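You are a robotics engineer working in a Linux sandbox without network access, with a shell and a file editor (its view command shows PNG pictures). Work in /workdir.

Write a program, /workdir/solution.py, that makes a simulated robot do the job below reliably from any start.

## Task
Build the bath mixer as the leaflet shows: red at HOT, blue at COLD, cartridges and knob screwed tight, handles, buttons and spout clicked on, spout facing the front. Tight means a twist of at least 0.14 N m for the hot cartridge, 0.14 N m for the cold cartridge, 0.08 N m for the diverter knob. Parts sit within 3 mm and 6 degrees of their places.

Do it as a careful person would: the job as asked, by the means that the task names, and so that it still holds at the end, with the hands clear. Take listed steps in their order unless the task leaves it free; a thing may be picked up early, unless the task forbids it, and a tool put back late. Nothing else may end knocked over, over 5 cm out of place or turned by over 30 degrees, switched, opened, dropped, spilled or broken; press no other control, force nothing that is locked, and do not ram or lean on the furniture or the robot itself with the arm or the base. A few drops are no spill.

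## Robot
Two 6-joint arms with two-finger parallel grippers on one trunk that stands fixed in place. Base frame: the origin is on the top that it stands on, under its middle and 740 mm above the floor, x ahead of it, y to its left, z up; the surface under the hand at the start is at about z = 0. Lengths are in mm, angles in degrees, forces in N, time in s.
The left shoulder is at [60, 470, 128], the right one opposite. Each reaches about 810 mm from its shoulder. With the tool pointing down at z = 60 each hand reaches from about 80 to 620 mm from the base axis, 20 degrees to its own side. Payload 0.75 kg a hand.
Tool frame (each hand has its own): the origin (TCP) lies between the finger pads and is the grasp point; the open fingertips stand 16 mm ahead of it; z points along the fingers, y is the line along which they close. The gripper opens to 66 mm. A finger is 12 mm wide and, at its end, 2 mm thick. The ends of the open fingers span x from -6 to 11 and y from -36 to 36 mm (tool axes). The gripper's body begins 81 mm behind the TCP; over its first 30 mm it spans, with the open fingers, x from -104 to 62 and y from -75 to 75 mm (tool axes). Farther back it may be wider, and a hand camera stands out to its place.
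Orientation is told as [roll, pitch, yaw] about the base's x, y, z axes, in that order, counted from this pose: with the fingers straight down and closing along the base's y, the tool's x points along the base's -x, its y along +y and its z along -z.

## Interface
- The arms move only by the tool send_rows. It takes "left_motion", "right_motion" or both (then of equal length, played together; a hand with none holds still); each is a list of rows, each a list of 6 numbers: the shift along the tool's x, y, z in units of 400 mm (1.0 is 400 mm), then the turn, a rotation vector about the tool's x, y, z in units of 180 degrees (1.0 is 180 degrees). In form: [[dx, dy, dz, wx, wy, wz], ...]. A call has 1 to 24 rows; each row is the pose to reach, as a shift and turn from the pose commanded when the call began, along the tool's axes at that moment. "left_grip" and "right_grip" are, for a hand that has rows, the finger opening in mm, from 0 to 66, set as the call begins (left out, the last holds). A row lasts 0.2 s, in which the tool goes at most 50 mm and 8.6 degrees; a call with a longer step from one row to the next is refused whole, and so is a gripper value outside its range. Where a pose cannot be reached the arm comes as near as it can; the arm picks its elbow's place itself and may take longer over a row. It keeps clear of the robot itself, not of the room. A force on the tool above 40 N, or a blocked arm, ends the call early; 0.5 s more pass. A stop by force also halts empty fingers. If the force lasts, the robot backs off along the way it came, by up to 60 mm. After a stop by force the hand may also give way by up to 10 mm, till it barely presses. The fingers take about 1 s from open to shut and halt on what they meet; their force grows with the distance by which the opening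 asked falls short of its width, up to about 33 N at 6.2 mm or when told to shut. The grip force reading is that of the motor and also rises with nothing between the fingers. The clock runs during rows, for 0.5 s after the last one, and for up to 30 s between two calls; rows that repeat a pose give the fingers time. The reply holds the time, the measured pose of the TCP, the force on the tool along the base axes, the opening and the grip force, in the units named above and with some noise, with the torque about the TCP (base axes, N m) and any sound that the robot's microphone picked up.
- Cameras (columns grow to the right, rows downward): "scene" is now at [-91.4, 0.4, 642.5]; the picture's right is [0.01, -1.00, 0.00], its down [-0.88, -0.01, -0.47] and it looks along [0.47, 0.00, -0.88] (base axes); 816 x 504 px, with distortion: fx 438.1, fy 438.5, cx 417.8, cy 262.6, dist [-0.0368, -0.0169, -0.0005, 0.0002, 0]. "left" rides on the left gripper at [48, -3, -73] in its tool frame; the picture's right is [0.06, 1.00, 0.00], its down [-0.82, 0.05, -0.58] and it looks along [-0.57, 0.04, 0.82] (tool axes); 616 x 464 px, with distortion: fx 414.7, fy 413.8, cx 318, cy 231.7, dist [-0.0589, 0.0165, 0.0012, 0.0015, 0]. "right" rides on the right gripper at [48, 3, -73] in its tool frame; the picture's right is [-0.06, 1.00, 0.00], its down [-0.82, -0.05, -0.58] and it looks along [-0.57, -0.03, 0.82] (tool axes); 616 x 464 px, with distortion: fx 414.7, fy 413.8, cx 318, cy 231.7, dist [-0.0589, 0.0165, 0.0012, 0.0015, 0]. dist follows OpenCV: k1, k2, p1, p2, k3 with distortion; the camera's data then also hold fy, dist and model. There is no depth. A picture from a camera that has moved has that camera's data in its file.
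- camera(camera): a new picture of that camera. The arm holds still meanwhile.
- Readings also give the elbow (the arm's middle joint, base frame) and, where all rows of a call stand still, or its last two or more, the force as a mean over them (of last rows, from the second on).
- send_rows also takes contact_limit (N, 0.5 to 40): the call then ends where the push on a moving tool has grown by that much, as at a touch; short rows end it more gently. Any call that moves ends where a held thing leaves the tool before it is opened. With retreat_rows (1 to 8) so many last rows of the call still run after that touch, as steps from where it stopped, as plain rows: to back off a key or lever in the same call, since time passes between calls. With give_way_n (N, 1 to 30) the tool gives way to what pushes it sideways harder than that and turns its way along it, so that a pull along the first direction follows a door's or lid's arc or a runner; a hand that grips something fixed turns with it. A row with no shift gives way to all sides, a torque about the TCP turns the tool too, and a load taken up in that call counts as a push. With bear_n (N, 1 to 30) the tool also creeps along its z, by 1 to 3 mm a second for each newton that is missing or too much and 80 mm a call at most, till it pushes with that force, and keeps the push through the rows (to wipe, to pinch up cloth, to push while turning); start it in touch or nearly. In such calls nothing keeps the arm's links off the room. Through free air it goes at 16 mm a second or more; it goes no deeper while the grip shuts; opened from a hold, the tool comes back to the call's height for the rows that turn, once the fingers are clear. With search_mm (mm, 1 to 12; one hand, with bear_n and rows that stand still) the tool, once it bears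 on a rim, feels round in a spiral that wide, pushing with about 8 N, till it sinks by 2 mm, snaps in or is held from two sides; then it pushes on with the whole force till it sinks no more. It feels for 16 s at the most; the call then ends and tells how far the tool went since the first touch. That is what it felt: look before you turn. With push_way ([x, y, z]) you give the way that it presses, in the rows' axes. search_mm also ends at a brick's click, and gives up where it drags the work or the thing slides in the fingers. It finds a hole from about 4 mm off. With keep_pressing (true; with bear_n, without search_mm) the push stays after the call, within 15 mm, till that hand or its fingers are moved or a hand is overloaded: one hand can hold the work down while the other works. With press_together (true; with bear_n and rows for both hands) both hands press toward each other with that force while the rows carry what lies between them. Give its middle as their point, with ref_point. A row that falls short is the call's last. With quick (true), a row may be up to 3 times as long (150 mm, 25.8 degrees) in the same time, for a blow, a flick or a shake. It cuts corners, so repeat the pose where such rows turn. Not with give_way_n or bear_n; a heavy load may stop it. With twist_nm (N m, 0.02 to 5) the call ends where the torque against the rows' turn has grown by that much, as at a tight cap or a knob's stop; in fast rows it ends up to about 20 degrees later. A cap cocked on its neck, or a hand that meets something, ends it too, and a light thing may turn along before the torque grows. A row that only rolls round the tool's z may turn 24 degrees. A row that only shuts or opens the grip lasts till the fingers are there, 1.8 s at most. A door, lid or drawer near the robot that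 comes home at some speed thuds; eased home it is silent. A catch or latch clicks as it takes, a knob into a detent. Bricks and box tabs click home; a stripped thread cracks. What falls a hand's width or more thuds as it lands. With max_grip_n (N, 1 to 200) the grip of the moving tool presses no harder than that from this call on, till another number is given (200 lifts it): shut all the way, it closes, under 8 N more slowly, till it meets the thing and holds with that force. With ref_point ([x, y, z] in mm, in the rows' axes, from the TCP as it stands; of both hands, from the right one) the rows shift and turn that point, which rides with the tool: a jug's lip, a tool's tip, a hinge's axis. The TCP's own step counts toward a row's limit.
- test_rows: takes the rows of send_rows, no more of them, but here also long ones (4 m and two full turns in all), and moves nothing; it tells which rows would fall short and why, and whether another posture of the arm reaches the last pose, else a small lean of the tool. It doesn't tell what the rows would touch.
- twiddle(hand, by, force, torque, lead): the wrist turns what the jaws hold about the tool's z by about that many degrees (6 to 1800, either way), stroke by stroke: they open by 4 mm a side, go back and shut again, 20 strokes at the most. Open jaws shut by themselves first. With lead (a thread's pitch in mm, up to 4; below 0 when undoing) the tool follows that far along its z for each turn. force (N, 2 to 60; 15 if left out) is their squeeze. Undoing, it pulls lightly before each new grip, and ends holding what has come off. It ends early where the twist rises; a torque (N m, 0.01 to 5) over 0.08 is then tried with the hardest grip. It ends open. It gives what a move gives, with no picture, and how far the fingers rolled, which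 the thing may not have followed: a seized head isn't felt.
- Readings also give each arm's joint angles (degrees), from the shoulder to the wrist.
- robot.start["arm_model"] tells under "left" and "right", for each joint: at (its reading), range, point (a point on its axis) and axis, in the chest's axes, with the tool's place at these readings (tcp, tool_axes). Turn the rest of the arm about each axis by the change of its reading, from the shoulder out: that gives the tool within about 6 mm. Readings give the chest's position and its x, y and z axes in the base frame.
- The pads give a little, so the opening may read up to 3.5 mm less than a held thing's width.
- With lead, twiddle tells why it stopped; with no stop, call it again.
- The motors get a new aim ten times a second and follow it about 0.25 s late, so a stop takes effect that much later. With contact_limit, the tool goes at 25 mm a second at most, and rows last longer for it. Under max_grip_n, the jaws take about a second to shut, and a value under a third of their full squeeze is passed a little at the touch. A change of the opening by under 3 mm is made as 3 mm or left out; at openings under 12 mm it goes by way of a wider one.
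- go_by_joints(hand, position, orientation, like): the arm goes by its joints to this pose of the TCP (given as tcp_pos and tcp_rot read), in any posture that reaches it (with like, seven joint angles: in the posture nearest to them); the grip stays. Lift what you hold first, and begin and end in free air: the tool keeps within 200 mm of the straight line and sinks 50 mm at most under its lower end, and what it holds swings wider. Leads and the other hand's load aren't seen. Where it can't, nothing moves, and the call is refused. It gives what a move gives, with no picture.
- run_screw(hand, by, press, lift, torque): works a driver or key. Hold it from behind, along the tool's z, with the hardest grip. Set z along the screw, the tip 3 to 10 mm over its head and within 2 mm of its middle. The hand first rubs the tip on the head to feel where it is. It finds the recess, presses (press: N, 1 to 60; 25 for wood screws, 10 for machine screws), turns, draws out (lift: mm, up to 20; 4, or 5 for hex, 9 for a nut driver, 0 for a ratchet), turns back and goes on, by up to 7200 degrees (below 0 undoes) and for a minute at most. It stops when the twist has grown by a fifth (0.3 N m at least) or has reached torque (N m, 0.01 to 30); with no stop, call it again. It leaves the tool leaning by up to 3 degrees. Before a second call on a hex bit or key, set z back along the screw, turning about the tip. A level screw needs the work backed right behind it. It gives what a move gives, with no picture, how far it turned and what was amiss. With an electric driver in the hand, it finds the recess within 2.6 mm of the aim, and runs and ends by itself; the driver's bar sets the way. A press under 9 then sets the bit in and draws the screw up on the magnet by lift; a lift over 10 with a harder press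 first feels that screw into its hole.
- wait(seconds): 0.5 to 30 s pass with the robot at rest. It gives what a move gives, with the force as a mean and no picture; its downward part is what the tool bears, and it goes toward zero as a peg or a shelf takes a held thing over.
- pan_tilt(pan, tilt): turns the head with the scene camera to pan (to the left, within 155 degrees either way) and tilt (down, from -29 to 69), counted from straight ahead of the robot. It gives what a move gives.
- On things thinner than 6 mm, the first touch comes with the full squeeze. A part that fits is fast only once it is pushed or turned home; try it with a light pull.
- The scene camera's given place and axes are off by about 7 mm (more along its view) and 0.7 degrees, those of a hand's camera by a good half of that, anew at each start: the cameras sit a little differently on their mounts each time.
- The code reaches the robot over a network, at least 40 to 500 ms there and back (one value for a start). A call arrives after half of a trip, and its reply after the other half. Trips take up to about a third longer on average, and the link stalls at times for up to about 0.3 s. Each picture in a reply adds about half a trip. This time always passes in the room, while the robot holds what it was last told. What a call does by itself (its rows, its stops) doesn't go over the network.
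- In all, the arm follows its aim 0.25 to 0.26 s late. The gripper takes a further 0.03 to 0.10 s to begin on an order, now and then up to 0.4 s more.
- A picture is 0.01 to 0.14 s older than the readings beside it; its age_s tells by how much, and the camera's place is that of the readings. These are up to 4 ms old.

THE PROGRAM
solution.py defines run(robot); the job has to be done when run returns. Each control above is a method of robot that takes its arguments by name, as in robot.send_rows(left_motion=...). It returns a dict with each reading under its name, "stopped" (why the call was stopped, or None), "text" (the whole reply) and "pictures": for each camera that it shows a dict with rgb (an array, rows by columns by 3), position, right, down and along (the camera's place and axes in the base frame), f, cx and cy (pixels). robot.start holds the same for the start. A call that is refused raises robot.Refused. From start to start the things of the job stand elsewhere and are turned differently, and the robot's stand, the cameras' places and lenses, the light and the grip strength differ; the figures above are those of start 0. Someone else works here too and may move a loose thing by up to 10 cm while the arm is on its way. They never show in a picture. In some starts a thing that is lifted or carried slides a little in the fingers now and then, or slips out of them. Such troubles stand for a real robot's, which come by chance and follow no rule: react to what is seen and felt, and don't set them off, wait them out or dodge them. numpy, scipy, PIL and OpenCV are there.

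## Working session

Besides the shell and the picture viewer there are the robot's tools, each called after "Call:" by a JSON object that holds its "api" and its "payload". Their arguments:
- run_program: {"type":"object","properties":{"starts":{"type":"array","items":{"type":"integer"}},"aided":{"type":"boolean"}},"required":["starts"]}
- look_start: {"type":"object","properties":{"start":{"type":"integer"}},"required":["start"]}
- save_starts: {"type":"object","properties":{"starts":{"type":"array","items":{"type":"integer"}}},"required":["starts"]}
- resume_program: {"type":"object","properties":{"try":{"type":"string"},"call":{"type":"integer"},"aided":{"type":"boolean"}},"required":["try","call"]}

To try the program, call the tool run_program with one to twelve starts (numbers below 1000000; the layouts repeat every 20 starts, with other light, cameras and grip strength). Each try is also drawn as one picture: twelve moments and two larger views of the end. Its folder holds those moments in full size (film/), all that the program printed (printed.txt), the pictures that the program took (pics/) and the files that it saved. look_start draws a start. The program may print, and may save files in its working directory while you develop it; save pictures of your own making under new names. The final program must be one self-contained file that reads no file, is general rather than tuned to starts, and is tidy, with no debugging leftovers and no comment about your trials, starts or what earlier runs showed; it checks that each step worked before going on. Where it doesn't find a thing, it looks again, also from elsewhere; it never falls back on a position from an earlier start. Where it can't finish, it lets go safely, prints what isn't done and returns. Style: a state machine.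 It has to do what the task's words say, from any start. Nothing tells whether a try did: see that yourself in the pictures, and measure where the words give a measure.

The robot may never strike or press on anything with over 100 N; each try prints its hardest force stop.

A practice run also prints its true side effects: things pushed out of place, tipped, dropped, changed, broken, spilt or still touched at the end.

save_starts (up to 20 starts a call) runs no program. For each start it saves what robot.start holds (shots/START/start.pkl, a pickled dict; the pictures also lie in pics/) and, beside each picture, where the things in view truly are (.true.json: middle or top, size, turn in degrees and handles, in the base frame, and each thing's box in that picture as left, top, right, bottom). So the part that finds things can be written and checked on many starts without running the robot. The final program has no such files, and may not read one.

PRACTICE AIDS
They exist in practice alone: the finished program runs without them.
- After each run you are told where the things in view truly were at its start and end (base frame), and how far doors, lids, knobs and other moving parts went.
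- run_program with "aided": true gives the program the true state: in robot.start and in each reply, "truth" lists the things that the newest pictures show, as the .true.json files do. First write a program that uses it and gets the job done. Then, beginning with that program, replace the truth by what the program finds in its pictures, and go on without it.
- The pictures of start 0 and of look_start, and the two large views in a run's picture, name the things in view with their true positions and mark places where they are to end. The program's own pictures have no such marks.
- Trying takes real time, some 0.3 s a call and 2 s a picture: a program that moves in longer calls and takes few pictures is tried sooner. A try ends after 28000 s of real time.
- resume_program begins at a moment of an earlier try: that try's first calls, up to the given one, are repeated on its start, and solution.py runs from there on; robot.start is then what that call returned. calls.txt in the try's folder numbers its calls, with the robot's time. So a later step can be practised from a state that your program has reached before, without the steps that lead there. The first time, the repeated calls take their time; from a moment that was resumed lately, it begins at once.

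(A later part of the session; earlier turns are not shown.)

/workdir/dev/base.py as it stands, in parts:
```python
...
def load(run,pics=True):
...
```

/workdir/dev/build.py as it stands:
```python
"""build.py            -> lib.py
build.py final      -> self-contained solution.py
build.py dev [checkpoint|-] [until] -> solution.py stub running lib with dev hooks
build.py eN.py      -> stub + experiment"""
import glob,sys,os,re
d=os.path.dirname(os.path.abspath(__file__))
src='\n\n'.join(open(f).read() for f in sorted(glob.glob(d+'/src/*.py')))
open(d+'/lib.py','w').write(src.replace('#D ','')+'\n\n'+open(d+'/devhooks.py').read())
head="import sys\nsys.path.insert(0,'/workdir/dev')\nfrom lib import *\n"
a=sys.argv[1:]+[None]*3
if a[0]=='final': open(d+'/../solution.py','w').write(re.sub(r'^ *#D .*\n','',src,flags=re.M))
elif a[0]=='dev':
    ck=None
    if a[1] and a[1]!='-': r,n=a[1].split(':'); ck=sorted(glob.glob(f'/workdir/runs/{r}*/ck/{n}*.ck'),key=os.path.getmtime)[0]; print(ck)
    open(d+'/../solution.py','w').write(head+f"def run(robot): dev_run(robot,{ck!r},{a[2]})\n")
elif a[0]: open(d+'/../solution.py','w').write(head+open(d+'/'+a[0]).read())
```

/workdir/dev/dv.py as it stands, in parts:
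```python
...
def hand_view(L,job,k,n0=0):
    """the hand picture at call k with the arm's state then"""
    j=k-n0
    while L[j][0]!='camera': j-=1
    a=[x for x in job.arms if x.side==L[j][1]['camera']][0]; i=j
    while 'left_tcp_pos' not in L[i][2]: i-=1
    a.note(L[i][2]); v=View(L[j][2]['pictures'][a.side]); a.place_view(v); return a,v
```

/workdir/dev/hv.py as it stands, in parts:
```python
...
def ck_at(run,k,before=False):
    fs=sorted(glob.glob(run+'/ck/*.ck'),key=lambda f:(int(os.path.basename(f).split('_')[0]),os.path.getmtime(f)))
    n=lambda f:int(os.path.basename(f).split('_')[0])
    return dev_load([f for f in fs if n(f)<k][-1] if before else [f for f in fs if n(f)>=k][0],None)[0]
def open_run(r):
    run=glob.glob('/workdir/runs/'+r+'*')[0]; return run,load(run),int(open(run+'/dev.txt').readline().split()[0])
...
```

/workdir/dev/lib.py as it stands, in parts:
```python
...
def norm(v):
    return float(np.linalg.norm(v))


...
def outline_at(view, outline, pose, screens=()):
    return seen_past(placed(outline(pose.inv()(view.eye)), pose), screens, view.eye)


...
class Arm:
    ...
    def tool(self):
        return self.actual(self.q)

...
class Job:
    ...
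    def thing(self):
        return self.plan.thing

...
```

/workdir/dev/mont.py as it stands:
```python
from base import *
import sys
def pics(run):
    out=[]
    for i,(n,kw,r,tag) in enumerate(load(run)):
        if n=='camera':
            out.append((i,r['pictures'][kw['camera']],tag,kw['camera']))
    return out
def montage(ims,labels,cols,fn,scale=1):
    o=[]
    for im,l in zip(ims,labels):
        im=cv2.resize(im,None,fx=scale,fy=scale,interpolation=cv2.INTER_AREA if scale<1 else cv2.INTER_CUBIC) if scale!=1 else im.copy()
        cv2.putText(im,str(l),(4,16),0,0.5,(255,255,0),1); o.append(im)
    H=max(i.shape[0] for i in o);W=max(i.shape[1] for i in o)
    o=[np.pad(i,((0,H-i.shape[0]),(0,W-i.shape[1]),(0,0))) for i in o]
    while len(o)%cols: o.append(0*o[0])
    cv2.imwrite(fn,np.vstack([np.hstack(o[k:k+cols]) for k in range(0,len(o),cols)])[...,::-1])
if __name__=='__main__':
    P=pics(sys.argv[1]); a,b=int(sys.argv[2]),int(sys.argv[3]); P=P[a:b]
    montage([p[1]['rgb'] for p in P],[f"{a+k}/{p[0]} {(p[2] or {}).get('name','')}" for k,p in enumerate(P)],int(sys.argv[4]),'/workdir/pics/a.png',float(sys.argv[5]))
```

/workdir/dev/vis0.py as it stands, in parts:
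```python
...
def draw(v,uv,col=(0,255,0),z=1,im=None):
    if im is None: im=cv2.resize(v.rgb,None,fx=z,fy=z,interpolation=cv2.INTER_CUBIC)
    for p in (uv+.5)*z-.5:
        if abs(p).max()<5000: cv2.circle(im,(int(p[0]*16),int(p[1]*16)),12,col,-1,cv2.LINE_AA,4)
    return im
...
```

```bash
cd /workdir/dev; sed -n 1027,1200p ../runs/045_start6/dev.txt | grep -v "lowered\| head " | cut -c1-210
```

```text
1484 -- CHOOSE collar t 3173.3
1486 plan right collar 4.1 [168.0 -222.1 -0.1] [295.8 -107.4 78.0] [67.0 2.0 131.0 -4.0 45.0 10.0] [58.0 21.0 86.0 -4.0 72.0 1.0] lean 0.00 tilt 0.07 0.00
1486 -- APPROACH collar t 3173.3
1491 seen [-1.1 1.2 1.0] -0.02 0.92 0.92 0.00
1491 lies 0.48 1.84 1:1.81 89:0.24 180:1.76
1493 plan right collar 4.1 [166.9 -220.8 0.9] [295.8 -107.4 78.0] [68.0 2.0 131.0 -4.0 46.0 -4.0] [58.0 21.0 86.0 -4.0 72.0 6.0] lean 0.00 tilt 0.00 0.00
1493 -- GRASP collar t 3184.2
1495 seen [0.1 0.4 -0.2] 0.02 0.89 0.89 0.00
1497 at grasp [-0.0 -0.0 -0.5]
1499 grip 37.8 28.1
1501 held [0.1 0.0 0.7] [0.2 -0.7 0.0] 0.92 0.45 0.92 0.00 37.8
1501 -- CARRY collar t 3195.8
1502 DROP [258.1 -134.0 122.0]
1505 PRINT collar: the part slipped out of the hand
1505 -- RELEASE collar t 3203.5
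1508 -- CHECK collar t 3206.9
1510 body [-1.0 0.2 0.1] -0.18 0.73 219
1510 check [-2.5 -3.2 -0.1] -0.43 0.45 0.00 0.00 True
1510 PRINT collar: the part is 4 mm aside, -0 mm high, 0 degrees askew
1510 -- CHOOSE collar t 3208.2
1510 plan right collar 4.6 [292.3 -110.4 78.0] [294.8 -107.2 78.0] [58.0 20.0 87.0 -4.0 71.0 4.0] [58.0 21.0 86.0 -4.0 71.0 6.0] lean 0.00 tilt 0.20 0.00
1510 -- APPROACH collar t 3208.2
1513 seen [0.3 0.0 1.2] 0.04 0.44 0.00 0.00
1513 lies 0.10 0.44 1:0.46 88:0.50 179:0.40
1513 table [307.3 -107.1 0.0] blo69(338,170) blo54(380,-357) but80(327,141) spo35(421,-363) MISSING collar handle
1513 PRINT collar: the part is not as it was seen
1513 -- SEARCH collar t 3214.4
1517 table [307.3 -107.1 0.0] blo69(338,170) blo54(380,-357) but80(327,141) spo35(421,-363) col71(260,-134) MISSING handle
1519 table [307.3 -107.1 0.0] blo69(338,170) blo54(380,-357) but80(327,141) spo35(421,-363) col71(260,-134) MISSING handle
1521 table [307.3 -107.1 0.0] blo69(338,170) blo54(380,-357) but80(327,141) spo35(421,-363) col71(260,-134) MISSING handle
1521 -- CHOOSE collar t 3224.2
1521 plan right None 13.7 [259.7 -133.6 22.1] [170.0 -120.0 0.0] [70.0 14.0 111.0 -29.0 49.0 88.0] [76.0 8.0 126.0 -16.0 26.0 28.0] lean 20.0 tilt 0.16 0.00
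1521 -- APPROACH collar t 3224.2
1526 seen [-1.2 0.3 0.3] -0.03 0.93 0.93 0.00
1526 lies 0.49 1.85 1:1.85 90:0.26 180:1.76
1526 plan right None 15.3 [258.5 -133.3 22.5] [170.0 -120.0 0.0] [66.0 15.0 108.0 -15.0 52.0 -105.0] [75.0 23.0 101.0 -7.0 65.0 -11.0] lean 10.0 tilt 0.00 0.00
1526 -- GRASP collar t 3262.1
1531 seen [0.2 0.7 -0.5] -0.01 0.77 0.77 0.00
1535 at grasp [0.1 -0.7 0.4]
1537 grip 37.8 28.0
1539 held [0.2 0.0 -0.1] [0.2 -0.4 0.3] 0.86 0.86 0.86 0.00 37.8
1539 -- CARRY collar t 3288.4
1542 -- SET_DOWN collar t 3298.3
1543 held [-0.1 0.0 0.1] [0.0 -0.5 0.0] 0.83 0.83 0.83 0.00 37.8
1551 lined up [-0.3 -0.0 3.9]
1558 -- CHOOSE collar t 3315.4
1558 plan right collar 4.2 [170.5 -121.0 0.0] [294.8 -107.2 78.0] [73.0 17.0 110.0 -4.0 52.0 1.0] [58.0 21.0 86.0 -4.0 71.0 16.0] lean 0.00 tilt 0.00 0.00
1558 -- APPROACH collar t 3315.4
1561 seen [0.1 -0.3 0.3] -0.46 0.86 0.86 0.00
1561 lies 0.47 1.71 1:1.74 90:0.25 179:1.53
1561 plan right collar 4.2 [170.6 -121.3 0.3] [294.8 -107.2 78.0] [73.0 17.0 110.0 -4.0 52.0 2.0] [58.0 21.0 86.0 -4.0 71.0 16.0] lean 0.00 tilt 0.00 0.00
1561 -- GRASP collar t 3321.8
1563 seen [-0.1 0.3 0.1] 0.01 0.91 0.91 0.00
1565 at grasp [0.1 -0.1 -1.3]
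1567 grip 37.5 28.1
1569 held [-0.2 0.0 0.7] [0.1 -1.0 -0.0] 0.92 0.86 0.92 0.00 37.5
1569 -- CARRY collar t 3333.7
1572 -- INSERT collar t 3338.9
1573 held [0.1 -0.0 -0.1] [-0.1 0.0 -0.0] 0.90 0.88 0.90 0.00 37.5
1573 body [-0.0 0.3 -0.3] -0.10 0.81 128
1579 lined up [0.3 0.2 4.2]
1581 held [-0.1 -0.0 0.1] [-0.0 -0.6 0.0] 0.86 0.84 0.86 0.00 37.5
1581 body [-0.0 -0.1 -0.8] -0.03 0.74 108
1581 inserted [-1.0 0.3 0.5] 0.51 
1581 -- RELEASE collar t 3347.5
1584 -- CHECK collar t 3351.3
1585 body [0.0 -0.2 0.3] 0.00 0.70 210
1585 check [-1.0 0.4 0.1] -0.01 0.83 0.83 0.00 False
1585 PRINT collar: mounted
1585 -- CHOOSE spout t 3351.3
1585 plan right spout 6.0 [421.0 -362.9 3.3] [294.8 -107.2 68.5] [19.0 13.0 107.0 -4.0 60.0 -151.0] [59.0 19.0 84.0 -4.0 75.0 -118.0] lean 0.00 tilt 0.57 0.00
1585 -- APPROACH spout t 3351.3
1590 seen [1.0 0.4 1.2] -0.48 0.57 0.57 0.00
1590 lies 0.68 1.13
1590 seen [1.1 1.4 1.9] -0.27 0.80 0.58 0.00
1590 plan right spout 6.0 [422.0 -361.5 5.2] [294.8 -107.2 68.5] [19.0 12.0 107.0 -4.0 59.0 -151.0] [59.0 19.0 84.0 -4.0 75.0 -118.0] lean 0.00 tilt 0.08 0.00
1590 -- GRASP spout t 3361.3
1592 seen [2.1 -0.3 0.7] 0.28 0.44 0.44 0.00
1592 lies 0.67 0.87
1592 seen [2.8 -0.8 0.5] -0.38 0.53 0.36 0.00
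1597 at grasp [0.3 0.5 -0.0]
1599 grip 21.1 28.1
1601 held [-2.4 -0.2 -0.2] [0.1 0.7 -0.0] 0.39 0.11 0.09 0.00 21.1
1601 -- CARRY spout t 3374.2
1602 DROP [347.9 -163.0 114.8]
1605 PRINT spout: the part slipped out of the hand
1605 -- SEARCH spout t 3382.4
1609 table [307.3 -107.2 0.0] blo69(338,170) blo54(383,-357) but80(327,141) han63(185,-197,T58) MISSING spout
1611 table [307.3 -107.2 0.0] blo69(338,170) blo54(383,-357) but80(327,141) han63(185,-197,T58) MISSING spout
1613 table [307.3 -107.2 0.0] blo69(338,170) blo54(383,-357) but80(327,141) han63(185,-197,T58) MISSING spout
1615 table [307.3 -107.2 0.0] blo69(338,170) blo54(383,-357) but80(327,141) han63(185,-197,T58) MISSING spout
1617 table [320.8 -113.3 0.0] blo69(338,170) blo54(383,-357) but80(327,141) han63(185,-197,T58) MISSING spout
1619 table [306.1 -93.8 0.0] blo69(338,170) blo54(383,-357) but80(327,141) han78(183,-183,T58) MISSING spout
1621 table [306.1 -93.8 0.0] blo69(338,170) blo54(383,-357) but80(327,141) han78(183,-183,T58) MISSING spout
1621 -- SCOUT spout t 3390.8
1625 table [306.1 -93.8 0.0] blo69(338,170) blo54(383,-357) but80(327,141) han78(183,-183,T58) MISSING spout
1627 table [306.1 -93.8 0.0] blo69(338,170) blo54(383,-357) but80(327,141) han78(183,-183,T58) MISSING spout
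1629 table [306.1 -93.8 0.0] blo69(338,170) blo54(383,-357) but80(327,141) han78(183,-183,T58) MISSING spout
1631 table [306.1 -93.8 0.0] blo69(338,170) blo54(383,-357) but80(327,141) han78(183,-183,T58) MISSING spout
1633 table [306.1 -93.8 0.0] blo69(338,170) blo54(383,-357) but80(327,141) han78(183,-183,T58) spo51(145,-237,T92) MISSING
1633 -- CHOOSE spout t 3657.1
1635 plan right None 13.4 [145.3 -237.5 15.7] [184.3 -260.0 15.7] [69.0 -1.0 134.0 -4.0 46.0 -138.0] [59.0 -1.0 135.0 -4.0 45.0 -148.0] lean 92.2 tilt 92.2 92.2
1635 -- APPROACH spout t 3657.1
1642 seen [-3.5 -0.5 -0.0] 0.25 0.71 0.44 0.00
1642 lies 92.6 1.15 2:0.15 90:0.32 93:1.16
1642 plan right None 11.8 [141.8 -238.0 15.7] [119.3 -199.0 15.7] [72.0 17.0 110.0 -4.0 52.0 -45.0] [77.0 21.0 102.0 -4.0 55.0 -40.0] lean 92.6 tilt 92.6 92.6
1642 -- DRAG spout t 3692.9
1645 seen [0.3 0.4 -3.1] 0.35 0.26 0.26 0.00
1645 PRINT spout: the part is not under the hand
1645 -- CHOOSE spout t 3703.9
1645 plan right None 11.8 [141.8 -238.0 15.7] [119.3 -199.0 15.7] [72.0 17.0 110.0 -4.0 52.0 -45.0] [77.0 21.0 102.0 -4.0 55.0 -40.0] lean 92.6 tilt 92.6 92.6
1645 -- APPROACH spout t 3703.9
1648 seen [0.5 0.3 -0.1] -0.01 0.64 0.58 0.00
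1648 lies 92.7 1.22 1:0.16 91:0.30 92:0.85
1648 plan right None 11.8 [142.3 -237.7 15.6] [119.8 -198.7 15.6] [72.0 17.0 110.0 -4.0 52.0 -45.0] [77.0 22.0 102.0 -4.0 55.0 -40.0] lean 92.7 tilt 92.7 92.7
1648 -- DRAG spout t 3710.6
1650 seen [-0.0 -0.1 -3.0] 0.48 0.22 0.22 0.00
1650 PRINT spout: the part is not under the hand
1650 -- CHOOSE spout t 3718.3
1650 -- SEARCH spout t 3718.3
1655 table [306.1 -93.8 0.0] blo69(338,170) blo54(383,-357) but80(327,141) han78(183,-183,T58) MISSING spout
1657 table [312.4 -112.3 0.0] blo69(338,170) blo54(383,-357) but80(327,141) han78(183,-183,T58) MISSING spout
1659 table [312.4 -112.3 0.0] blo69(338,170) blo54(383,-357) but80(327,141) han66(187,-203,T58) MISSING spout
1661 table [312.4 -112.3 0.0] blo69(338,170) blo54(383,-357) but80(327,141) han66(187,-203,T58) MISSING spout
1663 table [312.4 -112.3 0.0] blo69(338,170) blo54(383,-357) but80(327,141) han66(187,-203,T58) MISSING spout
1665 table [306.4 -93.8 0.0] blo69(338,170) blo54(383,-357) but80(327,141) spo46(141,-224,T92) MISSING handle
1665 -- CHOOSE spout t 3730.3
1667 plan right None 13.2 [141.3 -224.5 15.7] [156.5 -118.1 15.5] [72.0 0.0 134.0 -19.0 36.0 -123.0] [76.0 16.0 112.0 6.0 61.0 43.0] lean 105.0 tilt 91.9 91.9
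1667 -- APPROACH spout t 3730.3
1672 seen [0.6 -10.4 -2.3] -0.72 0.43 0.43 0.00
1672 lies 92.1 0.85 0:0.13 91:0.35 92:0.74
1674 plan right None 13.2 [141.9 -234.9 13.4] [156.4 -138.1 15.6] [71.0 -1.0 136.0 -19.0 35.0 -123.0] [75.0 13.0 116.0 6.0 59.0 42.0] lean 105.0 tilt 92.1 92.1
1674 -- GRASP spout t 3926.9
1677 seen [0.2 -2.8 2.4] 0.51 0.64 0.51 0.00
1681 at grasp [-0.3 -0.2 0.9]
1683 grip 21.1 28.4
1685 held [0.3 -0.3 0.2] [0.1 0.2 0.1] 0.80 0.61 0.52 0.00 21.1
1685 -- CARRY spout t 3944.4
1689 -- SET_DOWN spout t 3956.6
1690 held [-0.0 -0.1 -0.0] [0.1 -0.1 0.1] 0.76 0.76 0.38 0.00 21.1
1695 lined up [-0.3 -0.4 3.4]
1702 -- CHOOSE spout t 3970.5
1704 plan right spout into its block 3.5 [156.0 -139.3 15.6] [424.5 -362.0 7.0] [107.0 8.0 141.0 -78.0 46.0 141.0] [-4.0 14.0 119.0 51.0 58.0 61.0] lean 45.0 tilt 92.1 0.00
1704 -- APPROACH spout t 3970.5
1707 seen [0.1 -0.8 0.5] -0.28 0.79 0.60 0.00
1707 lies 92.4 1.39 0:0.22 92:0.40 93:1.39
1709 plan right spout into its block 3.5 [156.1 -140.2 16.1] [424.5 -362.0 7.0] [107.0 8.0 141.0 -78.0 47.0 141.0] [-4.0 15.0 118.0 51.0 59.0 61.0] lean 45.0 tilt 92.4 0.00
1709 -- GRASP spout t 3974.3
1711 seen [-2.7 0.6 0.5] 0.32 0.62 0.31 0.00
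```

```bash
cd /workdir/dev; sed -n 1200,1400p ../runs/045_start6/dev.txt | grep -v "lowered\| head \| -- " | cut -c1-170 | head -120; cat dv.py | head -70
```

```text
1711 seen [-2.7 0.6 0.5] 0.32 0.62 0.31 0.00
1713 at grasp [-0.3 -0.1 0.9]
1715 grip 21.1 28.1
1717 PRINT spout: the part slipped out of the hand
1723 table [306.4 -93.8 0.0] blo69(338,170) blo54(383,-357) but80(327,141) han53(88,-146,T58) MISSING spout
1725 table [312.1 -112.1 0.0] blo69(338,170) blo54(383,-357) but80(327,141) han53(88,-146,T58) spo65(163,-145,T92) MISSING
1725 plan right None 24.6 [162.8 -145.2 15.1] [63.2 -288.3 15.6] [72.0 13.0 115.0 6.0 60.0 41.0] [90.0 -13.0 149.0 -18.0 51.0 -47.0] lean 105.0 tilt 92.1 92.1
1729 seen [-6.2 5.7 1.2] 0.09 0.79 0.79 0.00
1729 lies 92.5 1.58 1:0.17 92:0.39 92:1.56
1729 plan right None 10.6 [156.6 -139.5 16.3] [195.6 -162.0 16.3] [76.0 11.0 118.0 -4.0 50.0 49.0] [69.0 10.0 120.0 -4.0 49.0 42.0] lean 92.5 tilt 92.5 92.5
1732 seen [0.3 0.8 -1.5] -0.38 0.49 0.43 0.00
1735 at grasp [0.4 -0.1 0.8]
1740 PRINT spout: the part had to be drawn clear
1742 plan right spout into its block 8.3 [195.9 -161.2 14.8] [424.5 -362.0 7.0] [96.0 3.0 145.0 -78.0 39.0 134.0] [-6.0 16.0 119.0 56.0 62.0 56.0] lean 50.0 tilt 92.4 0.0
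1745 seen [-0.6 -0.8 1.4] -0.65 0.82 0.64 0.00
1745 lies 92.6 1.45 1:0.23 90:0.43 93:1.45
1747 plan right spout into its block 7.9 [195.4 -161.9 16.2] [424.5 -362.0 7.0] [96.0 3.0 144.0 -77.0 40.0 133.0] [-6.0 17.0 119.0 55.0 62.0 56.0] lean 50.0 tilt 92.6 0.0
1749 seen [-1.7 0.8 0.8] -0.09 0.67 0.33 0.00
1752 at grasp [-0.2 0.2 -0.3]
1754 grip 21.1 28.6
1756 held [0.2 -0.0 0.8] [0.1 0.1 0.3] 0.32 0.07 0.12 0.00 21.1
1762 held [0.4 -0.0 0.4] [0.2 -0.1 0.2] 0.33 0.06 0.03 0.00 21.1
1762 seen [-4.1 -3.7 1.4] 3.9 0.54 0.54 0.00
1762 lies 0.07 1.09
1766 lined up [-0.1 -0.0 4.8]
1775 plan right spout 6.1 [420.6 -362.9 7.3] [299.6 -112.1 68.5] [19.0 12.0 107.0 -4.0 60.0 -155.0] [58.0 18.0 85.0 -4.0 75.0 -119.0] lean 0.00 tilt 0.00 0.00
1781 seen [0.5 4.0 -2.3] -4.2 0.46 0.46 0.00
1781 lies 0.47 0.91
1781 seen [-0.2 2.1 -2.5] 0.01 0.82 0.60 0.00
1781 plan right spout 6.1 [420.4 -360.8 4.8] [299.6 -112.1 68.5] [20.0 12.0 108.0 -4.0 58.0 -154.0] [58.0 18.0 85.0 -4.0 75.0 -119.0] lean 0.00 tilt 0.68 0.00
1783 seen [-2.1 0.2 0.2] -0.09 0.43 0.43 0.00
1783 lies 0.07 0.86
1783 seen [-0.9 -0.2 0.1] -0.29 0.72 0.54 0.00
1785 at grasp [0.5 0.4 0.9]
1787 grip 21.1 28.3
1789 held [0.6 0.1 -0.4] [-0.0 0.1 0.2] 0.47 0.32 0.09 0.00 21.1
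1793 held [-0.5 -0.3 0.4] [-0.0 0.2 -0.1] 0.32 0.47 0.12 0.00 21.1
1793 body [-3.8 5.0 1.2] 0.15 0.47 437
1795 held [0.2 -0.1 -0.2] [0.1 0.3 0.1] 0.39 0.39 0.16 0.00 21.1
1795 body [-0.8 0.7 -0.3] -0.04 0.58 470
1798 lined up [-0.3 0.3 4.6]
1802 held [0.1 -0.1 0.0] [0.0 0.1 0.2] 0.39 0.37 0.17 0.00 21.1
1802 body [0.1 0.0 -0.3] -0.10 0.57 418
1802 inserted [-0.4 0.2 21.2] 21.2 
1804 PRINT spout: the part stopped 21 mm short
1805 held [0.1 -0.0 0.0] [0.0 0.2 0.2] 0.41 0.44 0.17 0.00 21.1
1805 body [-0.1 -0.3 -0.1] 0.09 0.56 450
1812 lined up [-0.2 -0.5 5.0]
1816 held [0.8 -0.1 0.8] [-0.0 -0.2 0.0] 0.31 0.41 0.13 0.00 21.1
1816 body [0.1 0.2 -0.5] -0.09 0.62 395
1816 inserted [2.6 -1.0 21.3] 21.3 
1818 PRINT spout: the part stopped 21 mm short
1819 held [0.2 -0.0 -0.0] [-0.0 0.3 0.2] 0.37 0.41 0.16 0.00 21.1
1819 body [-0.1 -0.5 -0.0] 0.03 0.58 460
1826 lined up [-1.5 -0.7 3.4]
1830 held [-0.0 0.1 0.3] [-0.1 -0.0 0.2] 0.39 0.36 0.17 0.00 21.1
1830 body [0.1 0.3 -0.2] 0.01 0.59 412
1830 inserted [-3.0 0.7 21.0] 21.0 
1832 PRINT spout: the part stopped 21 mm short
1833 held [0.5 0.1 0.8] [-0.2 -0.6 0.0] 0.30 0.39 0.13 0.00 21.1
1833 body [-0.1 0.0 -0.1] 0.03 0.58 459
1838 lined up [-0.2 0.3 5.0]
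1844 held [0.1 0.1 0.1] [-0.2 0.2 0.3] 0.44 0.34 0.19 0.00 21.1
1844 body [0.2 -0.4 -0.2] -0.07 0.64 290
1844 inserted [0.2 0.5 -0.2] -0.23 
1845 press 8 [0.2 0.6 -1.7] [0.6 1.6 10.4] 21.1 
1846 press 12 [0.1 0.4 -1.7] [0.9 2.6 14.4] 21.1 
1847 press 16 [0.0 0.2 -1.8] [-1.9 -2.2 16.5] 21.1 
1848 press 20 [0.0 0.2 -2.0] [-0.8 -0.7 21.9] 21.1 
1849 press 24 [-0.4 0.1 -6.2] [2.6 4.6 25.2] 21.4 heard: snap
1853 body [-0.4 0.4 0.4] 0.05 0.66 569
1853 check [-0.0 -0.3 -0.4] 0.34 0.79 0.40 0.00 True
1853 PRINT spout: mounted
1855 PRINT The mixer is built.
from lib import *
import pickle, json, time
from base import load
from mont import montage
np.set_printoptions(suppress=True,linewidth=200,precision=2)
class Fake:
    def __init__(s,st): s.start=st
def replay(run):
    """yields (index, arm, view, tag, truth) with the arm's state at each hand picture"""
    L=load(run); st=L[0][2]; arms={h:Arm(Fake(st),h) for h in('left','right')}
    for i,(n,kw,r,tag) in enumerate(L):
        if 'left_tcp_pos' in r:
            for a in arms.values(): a.note(r)
        if n=='camera' and kw['camera']!='scene':
            a=arms[kw['camera']]; v=View(r['pictures'][a.side]); a.place_view(v)
            yield i,a,v,tag or {},r.get('truth')
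def draw(v,curve,col=(0,255,0),z=1,im=None):
    if im is None: im=cv2.resize(v.rgb,None,fx=z,fy=z,interpolation=cv2.INTER_CUBIC)
    uv=v.project(curve[:,:3]); uv=uv[v.shows(uv,0)]
    for p in (uv+.5)*z-.5: cv2.circle(im,(int(p[0]*16),int(p[1]*16)),12,col,-1,cv2.LINE_AA,4)
    return im
def truth_of(i):
    return json.load(open(f'/workdir/shots/{i}/pics/000_scene.true.json'))
def run_truth(run):
    out={}
    for n,kw,r,tag in load(run,False):
        for t in r.get('truth') or []:
            if not any(o['name']==t['name'] and norm(np.subtract(o['centre'],t['centre']))<15 for o in out.values()): out[len(out)]=t
    return list(out.values())
def true_body(run):
    p=find_body(View([r for n,kw,r,t in load(run) if 'scene' in (r.get('pictures') or {})][-1 if 0 else 0]['pictures']['scene'])).pose.p
    return Pose([round((p[0]-20)/50)*50+20,round(p[1]/50)*50,0])
def things(i):
    return json.load(open(f'/workdir/shots/{i}/pics/000_scene.true.json'))['things']
def scene(i):
    return View(pickle.load(open(f'/workdir/shots/{i}/start.pkl','rb'))['pictures']['scene'])
def ortho(v,origin,ex,ey,x0,x1,y0,y1,s=9,gamma=.8):
    xs=np.arange(x0*s,x1*s)/s; ys=np.arange(y1*s,y0*s,-1)/s
    P=origin+xs[None,:,None]*ex+ys[:,None,None]*ey
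    im=cv2.remap(((v.rgb/255.)**gamma*255).astype(np.uint8),v.project(P).astype(np.float32),None,cv2.INTER_CUBIC)
    step=5 if s>5 else 10
    for x in range(x0,x1):
        for y in range(y0,y1):
            if x%step==0 and y%step==0: cv2.drawMarker(im,(int((x-x0)*s),int((y1-y)*s)),(0,0,255) if x%(2*step) or y%(2*step) else (255,0,255),cv2.MARKER_CROSS,5)
            if x==x0 and y%(2*step)==0: cv2.putText(im,str(y),(0,int((y1-y)*s)+4),0,.4,(0,0,0))
            if y==y0 and x%(2*step)==0: cv2.putText(im,str(x),(int((x-x0)*s)-6,im.shape[0]-2),0,.4,(0,0,0))
    return im
def hand_view(L,job,k,n0=0):
    """the hand picture at call k with the arm's state then"""
    j=k-n0
    while L[j][0]!='camera': j-=1
    a=[x for x in job.arms if x.side==L[j][1]['camera']][0]; i=j
    while 'left_tcp_pos' not in L[i][2]: i-=1
    a.note(L[i][2]); v=View(L[j][2]['pictures'][a.side]); a.place_view(v); return a,v
```

```bash
cd /workdir/dev; export OMP_NUM_THREADS=1; python3 build.py >/dev/null; cat > t53.py <<'EOF'
"""t53.py run name [k0 k1]: truth track of a thing (changes only)"""
from dv import *
import sys,glob
run=glob.glob('/workdir/runs/'+sys.argv[1])[0]; L=load(run,False); last={}
k0,k1=(int(sys.argv[3]),int(sys.argv[4])) if len(sys.argv)>3 else (0,1e9)
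for i,(n,kw,r,tag) in enumerate(L):
    for t in r.get('truth') or []:
        if sys.argv[2] in t['name'] and k0<=i<=k1:
            c=np.array(t.get('centre') or t.get('top'))
            if t['name'] not in last or norm(c-last[t['name']])>2:
                last[t['name']]=c; print(i,t['name'],c,{k:v for k,v in t.items() if k not in('name','centre','box','size','handles')})
EOF
python3 t53.py 045_start6 collar
```

```text
0 spout collar [ 179. -214.    6.] {'yaw': 40.0, 'tilt': 0, 'foot_top_z': [0.0, 11.0]}
1500 spout collar [ 179. -214.   18.] {'yaw': 40.0, 'tilt': 0, 'foot_top_z': [12.0, 23.0]}
1502 spout collar [ 271. -127.  128.] {'yaw': 25.0, 'tilt': 1, 'foot_top_z': [122.0, 133.0]}
1503 spout collar [ 272. -126.   28.] {'yaw': 23.0, 'tilt': 0, 'foot_top_z': [22.0, 33.0]}
1538 spout collar [ 272. -125.   41.] {'yaw': 23.0, 'tilt': 0, 'foot_top_z': [35.0, 47.0]}
1540 spout collar [ 267. -132.  226.] {'yaw': 22.0, 'tilt': 0, 'foot_top_z': [220.0, 232.0]}
1541 spout collar [ 183. -112.  225.] {'yaw': -67.0, 'tilt': 1, 'foot_top_z': [220.0, 231.0]}
1542 spout collar [ 184. -115.   25.] {'yaw': -67.0, 'tilt': 1, 'foot_top_z': [19.0, 31.0]}
1544 spout collar [ 182. -113.   17.] {'yaw': -67.0, 'tilt': 1, 'foot_top_z': [11.0, 23.0]}
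1545 spout collar [ 185. -111.   16.] {'yaw': -67.0, 'tilt': 0, 'foot_top_z': [10.0, 21.0]}
1546 spout collar [ 183. -114.   12.] {'yaw': -67.0, 'tilt': 0, 'foot_top_z': [6.0, 17.0]}
1547 spout collar [ 184. -114.    9.] {'yaw': -67.0, 'tilt': 1, 'foot_top_z': [3.0, 15.0]}
1549 spout collar [ 184. -112.   10.] {'yaw': -67.0, 'tilt': 0, 'foot_top_z': [4.0, 15.0]}
1552 spout collar [ 184. -114.    6.] {'yaw': -67.0, 'tilt': 0, 'foot_top_z': [0.0, 11.0]}
1568 spout collar [ 185. -114.   19.] {'yaw': -67.0, 'tilt': 0, 'foot_top_z': [13.0, 24.0]}
1570 spout collar [ 185. -115.  118.] {'yaw': -68.0, 'tilt': 0, 'foot_top_z': [112.0, 124.0]}
1571 spout collar [307. -98. 119.] {'yaw': -96.0, 'tilt': 1, 'foot_top_z': [113.0, 125.0]}
1572 spout collar [ 307. -101.   95.] {'yaw': -97.0, 'tilt': 1, 'foot_top_z': [89.0, 100.0]}
1574 spout collar [310. -99.  92.] {'yaw': -97.0, 'tilt': 1, 'foot_top_z': [87.0, 98.0]}
1575 spout collar [ 307. -102.   89.] {'yaw': -97.0, 'tilt': 1, 'foot_top_z': [83.0, 95.0]}
1576 spout collar [ 307. -101.   87.] {'yaw': -97.0, 'tilt': 1, 'foot_top_z': [81.0, 93.0]}
1577 spout collar [309. -98.  89.] {'yaw': -97.0, 'tilt': 1, 'foot_top_z': [83.0, 94.0]}
1578 spout collar [ 307. -101.   87.] {'yaw': -97.0, 'tilt': 1, 'foot_top_z': [81.0, 93.0]}
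1579 spout collar [308. -99.  88.] {'yaw': -97.0, 'tilt': 1, 'foot_top_z': [82.0, 94.0]}
1580 spout collar [ 307. -100.   84.] {'yaw': -97.0, 'tilt': 1, 'foot_top_z': [78.0, 89.0]}
1603 spout collar [314. -85.  84.] {'yaw': -82.0, 'tilt': 0, 'foot_top_z': [78.0, 89.0]}
1829 spout collar [315. -83.  84.] {'yaw': -82.0, 'tilt': 0, 'foot_top_z': [78.0, 89.0]}
1832 spout collar [354. -26.  28.] {'yaw': 26.0, 'tilt': 180, 'foot_top_z': [22.0, 33.0]}
```

```bash
cd /workdir/dev; export OMP_NUM_THREADS=1; for s in 0 11; do k=$(grep "CHOOSE spout" ../runs/045_start$s/dev.txt | head -1 | cut -d' ' -f1); awk -v a=$k '$1>=a' ../runs/045_start$s/dev.txt | grep -v -- "-- \|lowered\|lined up\| head \| press \| body \|lies" | sed -E 's/ \[[-0-9. ]*\] \[[-0-9. ]*\] lean/ lean/; s/\.[0-9]( |\])/\1/g' | cut -c1-150 | head -52; python3 t53.py 045_start$s "spout" | grep -v "collar" | grep -i "block\|stand\|rest" | head; done
```

```text
1558 check [-0 0 0] -0.31 0.82 0.82 0.00 False
1558 PRINT collar: mounted
1558 plan right spout 6 [367 -347 3] [305 -97 68] lean 0.00 tilt 0.41 0.00
1562 seen [-0 0 0] -0.25 0.56 0.48 0.00
1562 seen [-1 0 0] -1.14 0.70 0.57 0.00
1562 plan right spout 5 [366 -346 4] [305 -97 68] lean 0.00 tilt 1.17 0.00
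1564 seen [-2 -0 1] 0.12 0.42 0.42 0.00
1564 seen [-1 0 1] 0.36 0.70 0.54 0.00
1566 at grasp [0 -0 0]
1568 grip 21 33.2
1570 held [0 0 -0] [-0 -0 0] 0.42 0.45 0.10 0.00 21.1
1571 DROP [364 -346 128]
1574 PRINT spout: the part slipped out of the hand
1579 table [317 -97 0] blo76(291,235) blo45(324,-333) spo48(50,-363,T93) MISSING
1581 plan right spout into its block 11 [49 -362 13] [364 -345 6] lean 50 tilt 92 0.00
1586 seen [-0 -1 2] 0.17 0.70 0.46 0.00
1588 plan right spout into its block 11 [48 -363 16] [364 -345 6] lean 50 tilt 93 0.00
1590 seen [-0 1 1] 0.21 0.63 0.33 0.00
1592 at grasp [0 0 0]
1594 grip 21 32.8
1596 held [-0 -0 0] [0 -0 -0] 0.41 0.28 0.18 0.00 21.1
1601 held [-1 -0 -0] [0 -0 -0] 0.20 0.16 0.07 0.00 21.1
1601 seen [14 -6 -0] -0.24 0.17 0.17 0.00
1601 PRINT spout: the block is not where it was
1605 table [317 -97 0] blo76(291,235) blo45(324,-333) MISSING
1605 plan right spout into its block 9 [48 -361 17] [364 -345 6] lean 49 tilt 93 0.00
1609 held [-0 -0 -1] [-0 0 0] 0.18 0.14 0.10 0.00 21.1
1609 seen [11 -5 -1] -2.77 0.35 0.35 0.00
1618 reply t 2984 [-0 1 -0] 21 stopped in row 2 (right hand): the force on the tool changed by as much as was asked; the commanded pose now l
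1623 PRINT spout: the spout does not go into its block
1625 held [0 -3 0] [0 0 -0] 0.16 0.08 0.06 0.00 21.1
1625 seen [1 1 0] 2.46 0.25 0.00 0.00
1625 PRINT spout: the block is not where it was
1629 table [317 -97 0] blo76(291,235) blo45(335,-339) MISSING
1629 plan right spout into its block 3 [48 -361 17] [374 -353 5] lean 49 tilt 93 0.00
1634 held [-1 -0 -0] [-0 -0 0] 0.16 0.07 0.07 0.00 21.1
1634 seen [-1 1 0] 3 0.23 0.20 0.00
1634 PRINT spout: the block is not where it was
1638 table [317 -97 0] blo76(291,235) blo45(335,-339) MISSING
1638 plan right spout into its block 3 [48 -361 17] [374 -353 5] lean 49 tilt 93 0.00
1643 held [0 -1 0] [0 -0 -0] 0.17 0.09 0.07 0.00 21.1
1643 seen [-0 2 1] 3 0.20 0.19 0.00
1643 PRINT spout: the block is not where it was
1647 table [317 -97 0] blo76(291,235) blo45(335,-339) MISSING
1647 plan right spout into its block 3 [48 -361 17] [374 -353 5] lean 49 tilt 93 0.00
1652 held [-3 2 -2] [-0 0 -0] 0.19 0.08 0.12 0.00 21.1
1652 seen [-1 1 0] 3 0.20 0.10 0.00
1652 PRINT spout: the block is not where it was
1656 table [317 -97 0] blo76(291,235) blo45(335,-339) MISSING
1656 plan right spout into its block 3 [48 -361 17] [374 -353 5] lean 49 tilt 93 0.00
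1661 held [0 0 1] [0 -0 -0] 0.22 0.08 0.16 0.00 21.1
1661 seen [-14 -21 -2] -13 0.01 0.00 0.00
0 spout block [ 327. -336.   36.] {'yaw': -108.0, 'tilt': 0, 'foot_top_z': [0.0, 73.0]}
1572 spout block [ 335. -340.   36.] {'yaw': -108.0, 'tilt': 0, 'foot_top_z': [0.0, 73.0]}
1705 spout block [ 338. -338.   36.] {'yaw': -107.0, 'tilt': 0, 'foot_top_z': [0.0, 73.0]}
1518 check [0 -0 -0] 0.06 0.85 0.85 0.00 False
1518 PRINT collar: mounted
1518 plan right None 6 [539 -433 4] [517 -394 4] lean 0.31 tilt 0.31 0.31
1522 seen [19 0 -0] -0.04 0.36 0.31 0.00
1522 seen [16 2 1] -0.05 0.45 0.45 0.00
1522 plan right None 5 [556 -430 6] [556 -385 6] lean 0.43 tilt 0.43 0.43
1524 seen [-6 -0 0] -0.07 0.31 0.19 0.00
1524 seen [-6 -1 0] 5 0.09 0.06 0.00
1524 PRINT spout: the part is not under the hand
1524 plan right None 6 [556 -430 6] [595 -407 6] lean 0.43 tilt 0.43 0.43
1527 seen [9 0 0] 0.29 0.33 0.28 0.00
1527 seen [3 -0 1] -0.33 0.42 0.34 0.00
1527 plan right spout into its block 20 [559 -431 6] [560 -430 8] lean 20 tilt 0.48 0.00
1530 seen [-7 -0 -0] -0.22 0.36 0.31 0.00
1530 seen [-6 0 -1] -0.21 0.44 0.27 0.00
1536 at grasp [0 -0 0]
1538 grip 17 32.2
1540 held [0 2 0] [-0 -0 -0] 0.22 0.06 0.09 0.00 16.8
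1541 DROP [572 -421 79]
1544 PRINT spout: the part slipped out of the hand
1547 table [383 -153 -0] blo76(469,197) blo58(511,-431) spo41(579,-411,T92) MISSING
1547 plan right None 16 [579 -410 15] [287 -374 15] lean 110 tilt 92 92.2
1550 seen [-12 5 0] 0.17 0.75 0.63 0.00
1550 seen [11 5 -3] 12 0.08 0.00 0.00
1550 plan right None 13 [566 -405 16] [287 -374 16] lean 105 tilt 93 93.1
1552 seen [0 -0 1] -0.31 0.70 0.70 0.00
1552 seen [0 0 -3] -4 0.00 0.00 0.00
1555 at grasp [-0 0 -1]
1557 grip 21 32.7
1559 held [0 -0 0] [0 -0 0] 0.44 0.13 0.44 0.00 21.2
1564 held [-0 0 0] [-0 0 -0] 0.38 0.37 0.38 0.00 21.2
1577 plan right spout into its block 3 [287 -375 16] [552 -430 7] lean 45 tilt 93 0.00
1581 seen [0 1 0] -0.36 0.77 0.50 0.00
1581 seen [-11 2 -2] -1.23 0.18 0.18 0.00
1582 plan right spout into its block 3 [288 -374 16] [552 -430 7] lean 45 tilt 93 0.00
1584 seen [0 -1 0] 0.32 0.59 0.29 0.00
1584 seen [0 0 -3] -4 0.00 0.00 0.00
1587 at grasp [-0 0 -0]
1589 grip 21 31.7
1591 held [0 0 -0] [0 0 -0] 0.41 0.37 0.16 0.00 21.2
1597 held [-0 -0 0] [0 -0 0] 0.38 0.34 0.09 0.00 21.2
1597 seen [-4 -1 -0] 0.81 0.19 0.13 0.00
1597 PRINT spout: the block is not where it was
1600 table [383 -153 -0] blo76(469,197) blo58(511,-431) MISSING
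1600 plan right spout into its block 0.83 [289 -375 17] [552 -430 7] lean 45 tilt 93 0.00
1603 held [-0 -0 0] [0 -0 0] 0.41 0.34 0.10 0.00 21.2
1603 seen [-4 0 4] 0.52 0.17 0.11 0.00
1603 PRINT spout: the block is not where it was
1606 table [383 -153 -0] blo76(469,197) blo58(511,-431) MISSING
1606 plan right spout into its block 0.83 [289 -375 17] [552 -430 7] lean 45 tilt 93 0.00
1609 held [-0 -0 0] [0 -0 0] 0.37 0.26 0.09 0.00 21.2
1609 seen [-1 -0 0] 1.34 0.19 0.13 0.00
0 spout block [ 482. -428.   36.] {'yaw': -90.0, 'tilt': 0, 'foot_top_z': [0.0, 73.0]}
```

```bash
cd /workdir/dev; export OMP_NUM_THREADS=1; cat > t54.py <<'EOF'
"""t54.py run calls [zoom] [cols]: hand pictures with all known things' outlines as in the next checkpoint"""
from hv import *
run,L,n0=open_run(sys.argv[1]); ks=[int(k) for k in sys.argv[2].split(',')]; z=float(sys.argv[3]) if len(sys.argv)>3 else 1; ims=[]
for k in ks:
    job=ck_at(run,k); a,v=hand_view(L,job,k,n0)
    v.rgb=((v.rgb/255.)**.75*255).astype(np.uint8); im=None
    for t in job.table.loose: im=draw(v,outline_at(v,t.shape.outline,t.pose),z=z,im=im)
    if job.held is not None: im=draw(v,outline_at(v,job.thing.shape.outline,a.tool@job.held),(255,0,255),z=z,im=im)
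    ims.append(im if im is not None else cv2.resize(v.rgb,None,fx=z,fy=z))
montage(ims,ks,int(sys.argv[4]) if len(sys.argv)>4 else 2,'/workdir/pics/a.png',1)
EOF
python3 t54.py 045_start11 1522,1524,1527,1530,1597,1603 1 3; cp ../pics/a.png ../pics/b.png;  python3 t54.py 045_start0 1562,1601,1609,1625,1634,1643 1 3; grep " table " ../runs/045_start11/dev.txt | head -3 | cut -c1-120;  python3 t53.py 045_start11 "spout" 0 1540 | grep -v collar
```

```text
22 table [383.2 -152.8 0.0] blo76(469,197) blo58(496,-433) sea85(202,-90) but84(507,133) kno84(377,-432) col82(208,-145)
49 table [383.2 -152.8 0.0] blo76(469,197) blo58(496,-433) sea85(202,-90) but84(507,133) kno84(377,-432) col82(208,-145)
104 table [384.1 -151.9 -0.0] blo76(469,197) blo58(496,-433) but84(507,133) kno84(377,-432) col82(208,-145) but77(484,17
0 bath spout [ 480. -428.   62.] {'yaw': -90.0, 'tilt': 0, 'foot_top_z': [5.0, 118.0]}
0 spout block [ 482. -428.   36.] {'yaw': -90.0, 'tilt': 0, 'foot_top_z': [0.0, 73.0]}
1539 bath spout [ 478. -426.   85.] {'yaw': -89.0, 'tilt': 9, 'foot_top_z': [20.0, 149.0]}
```

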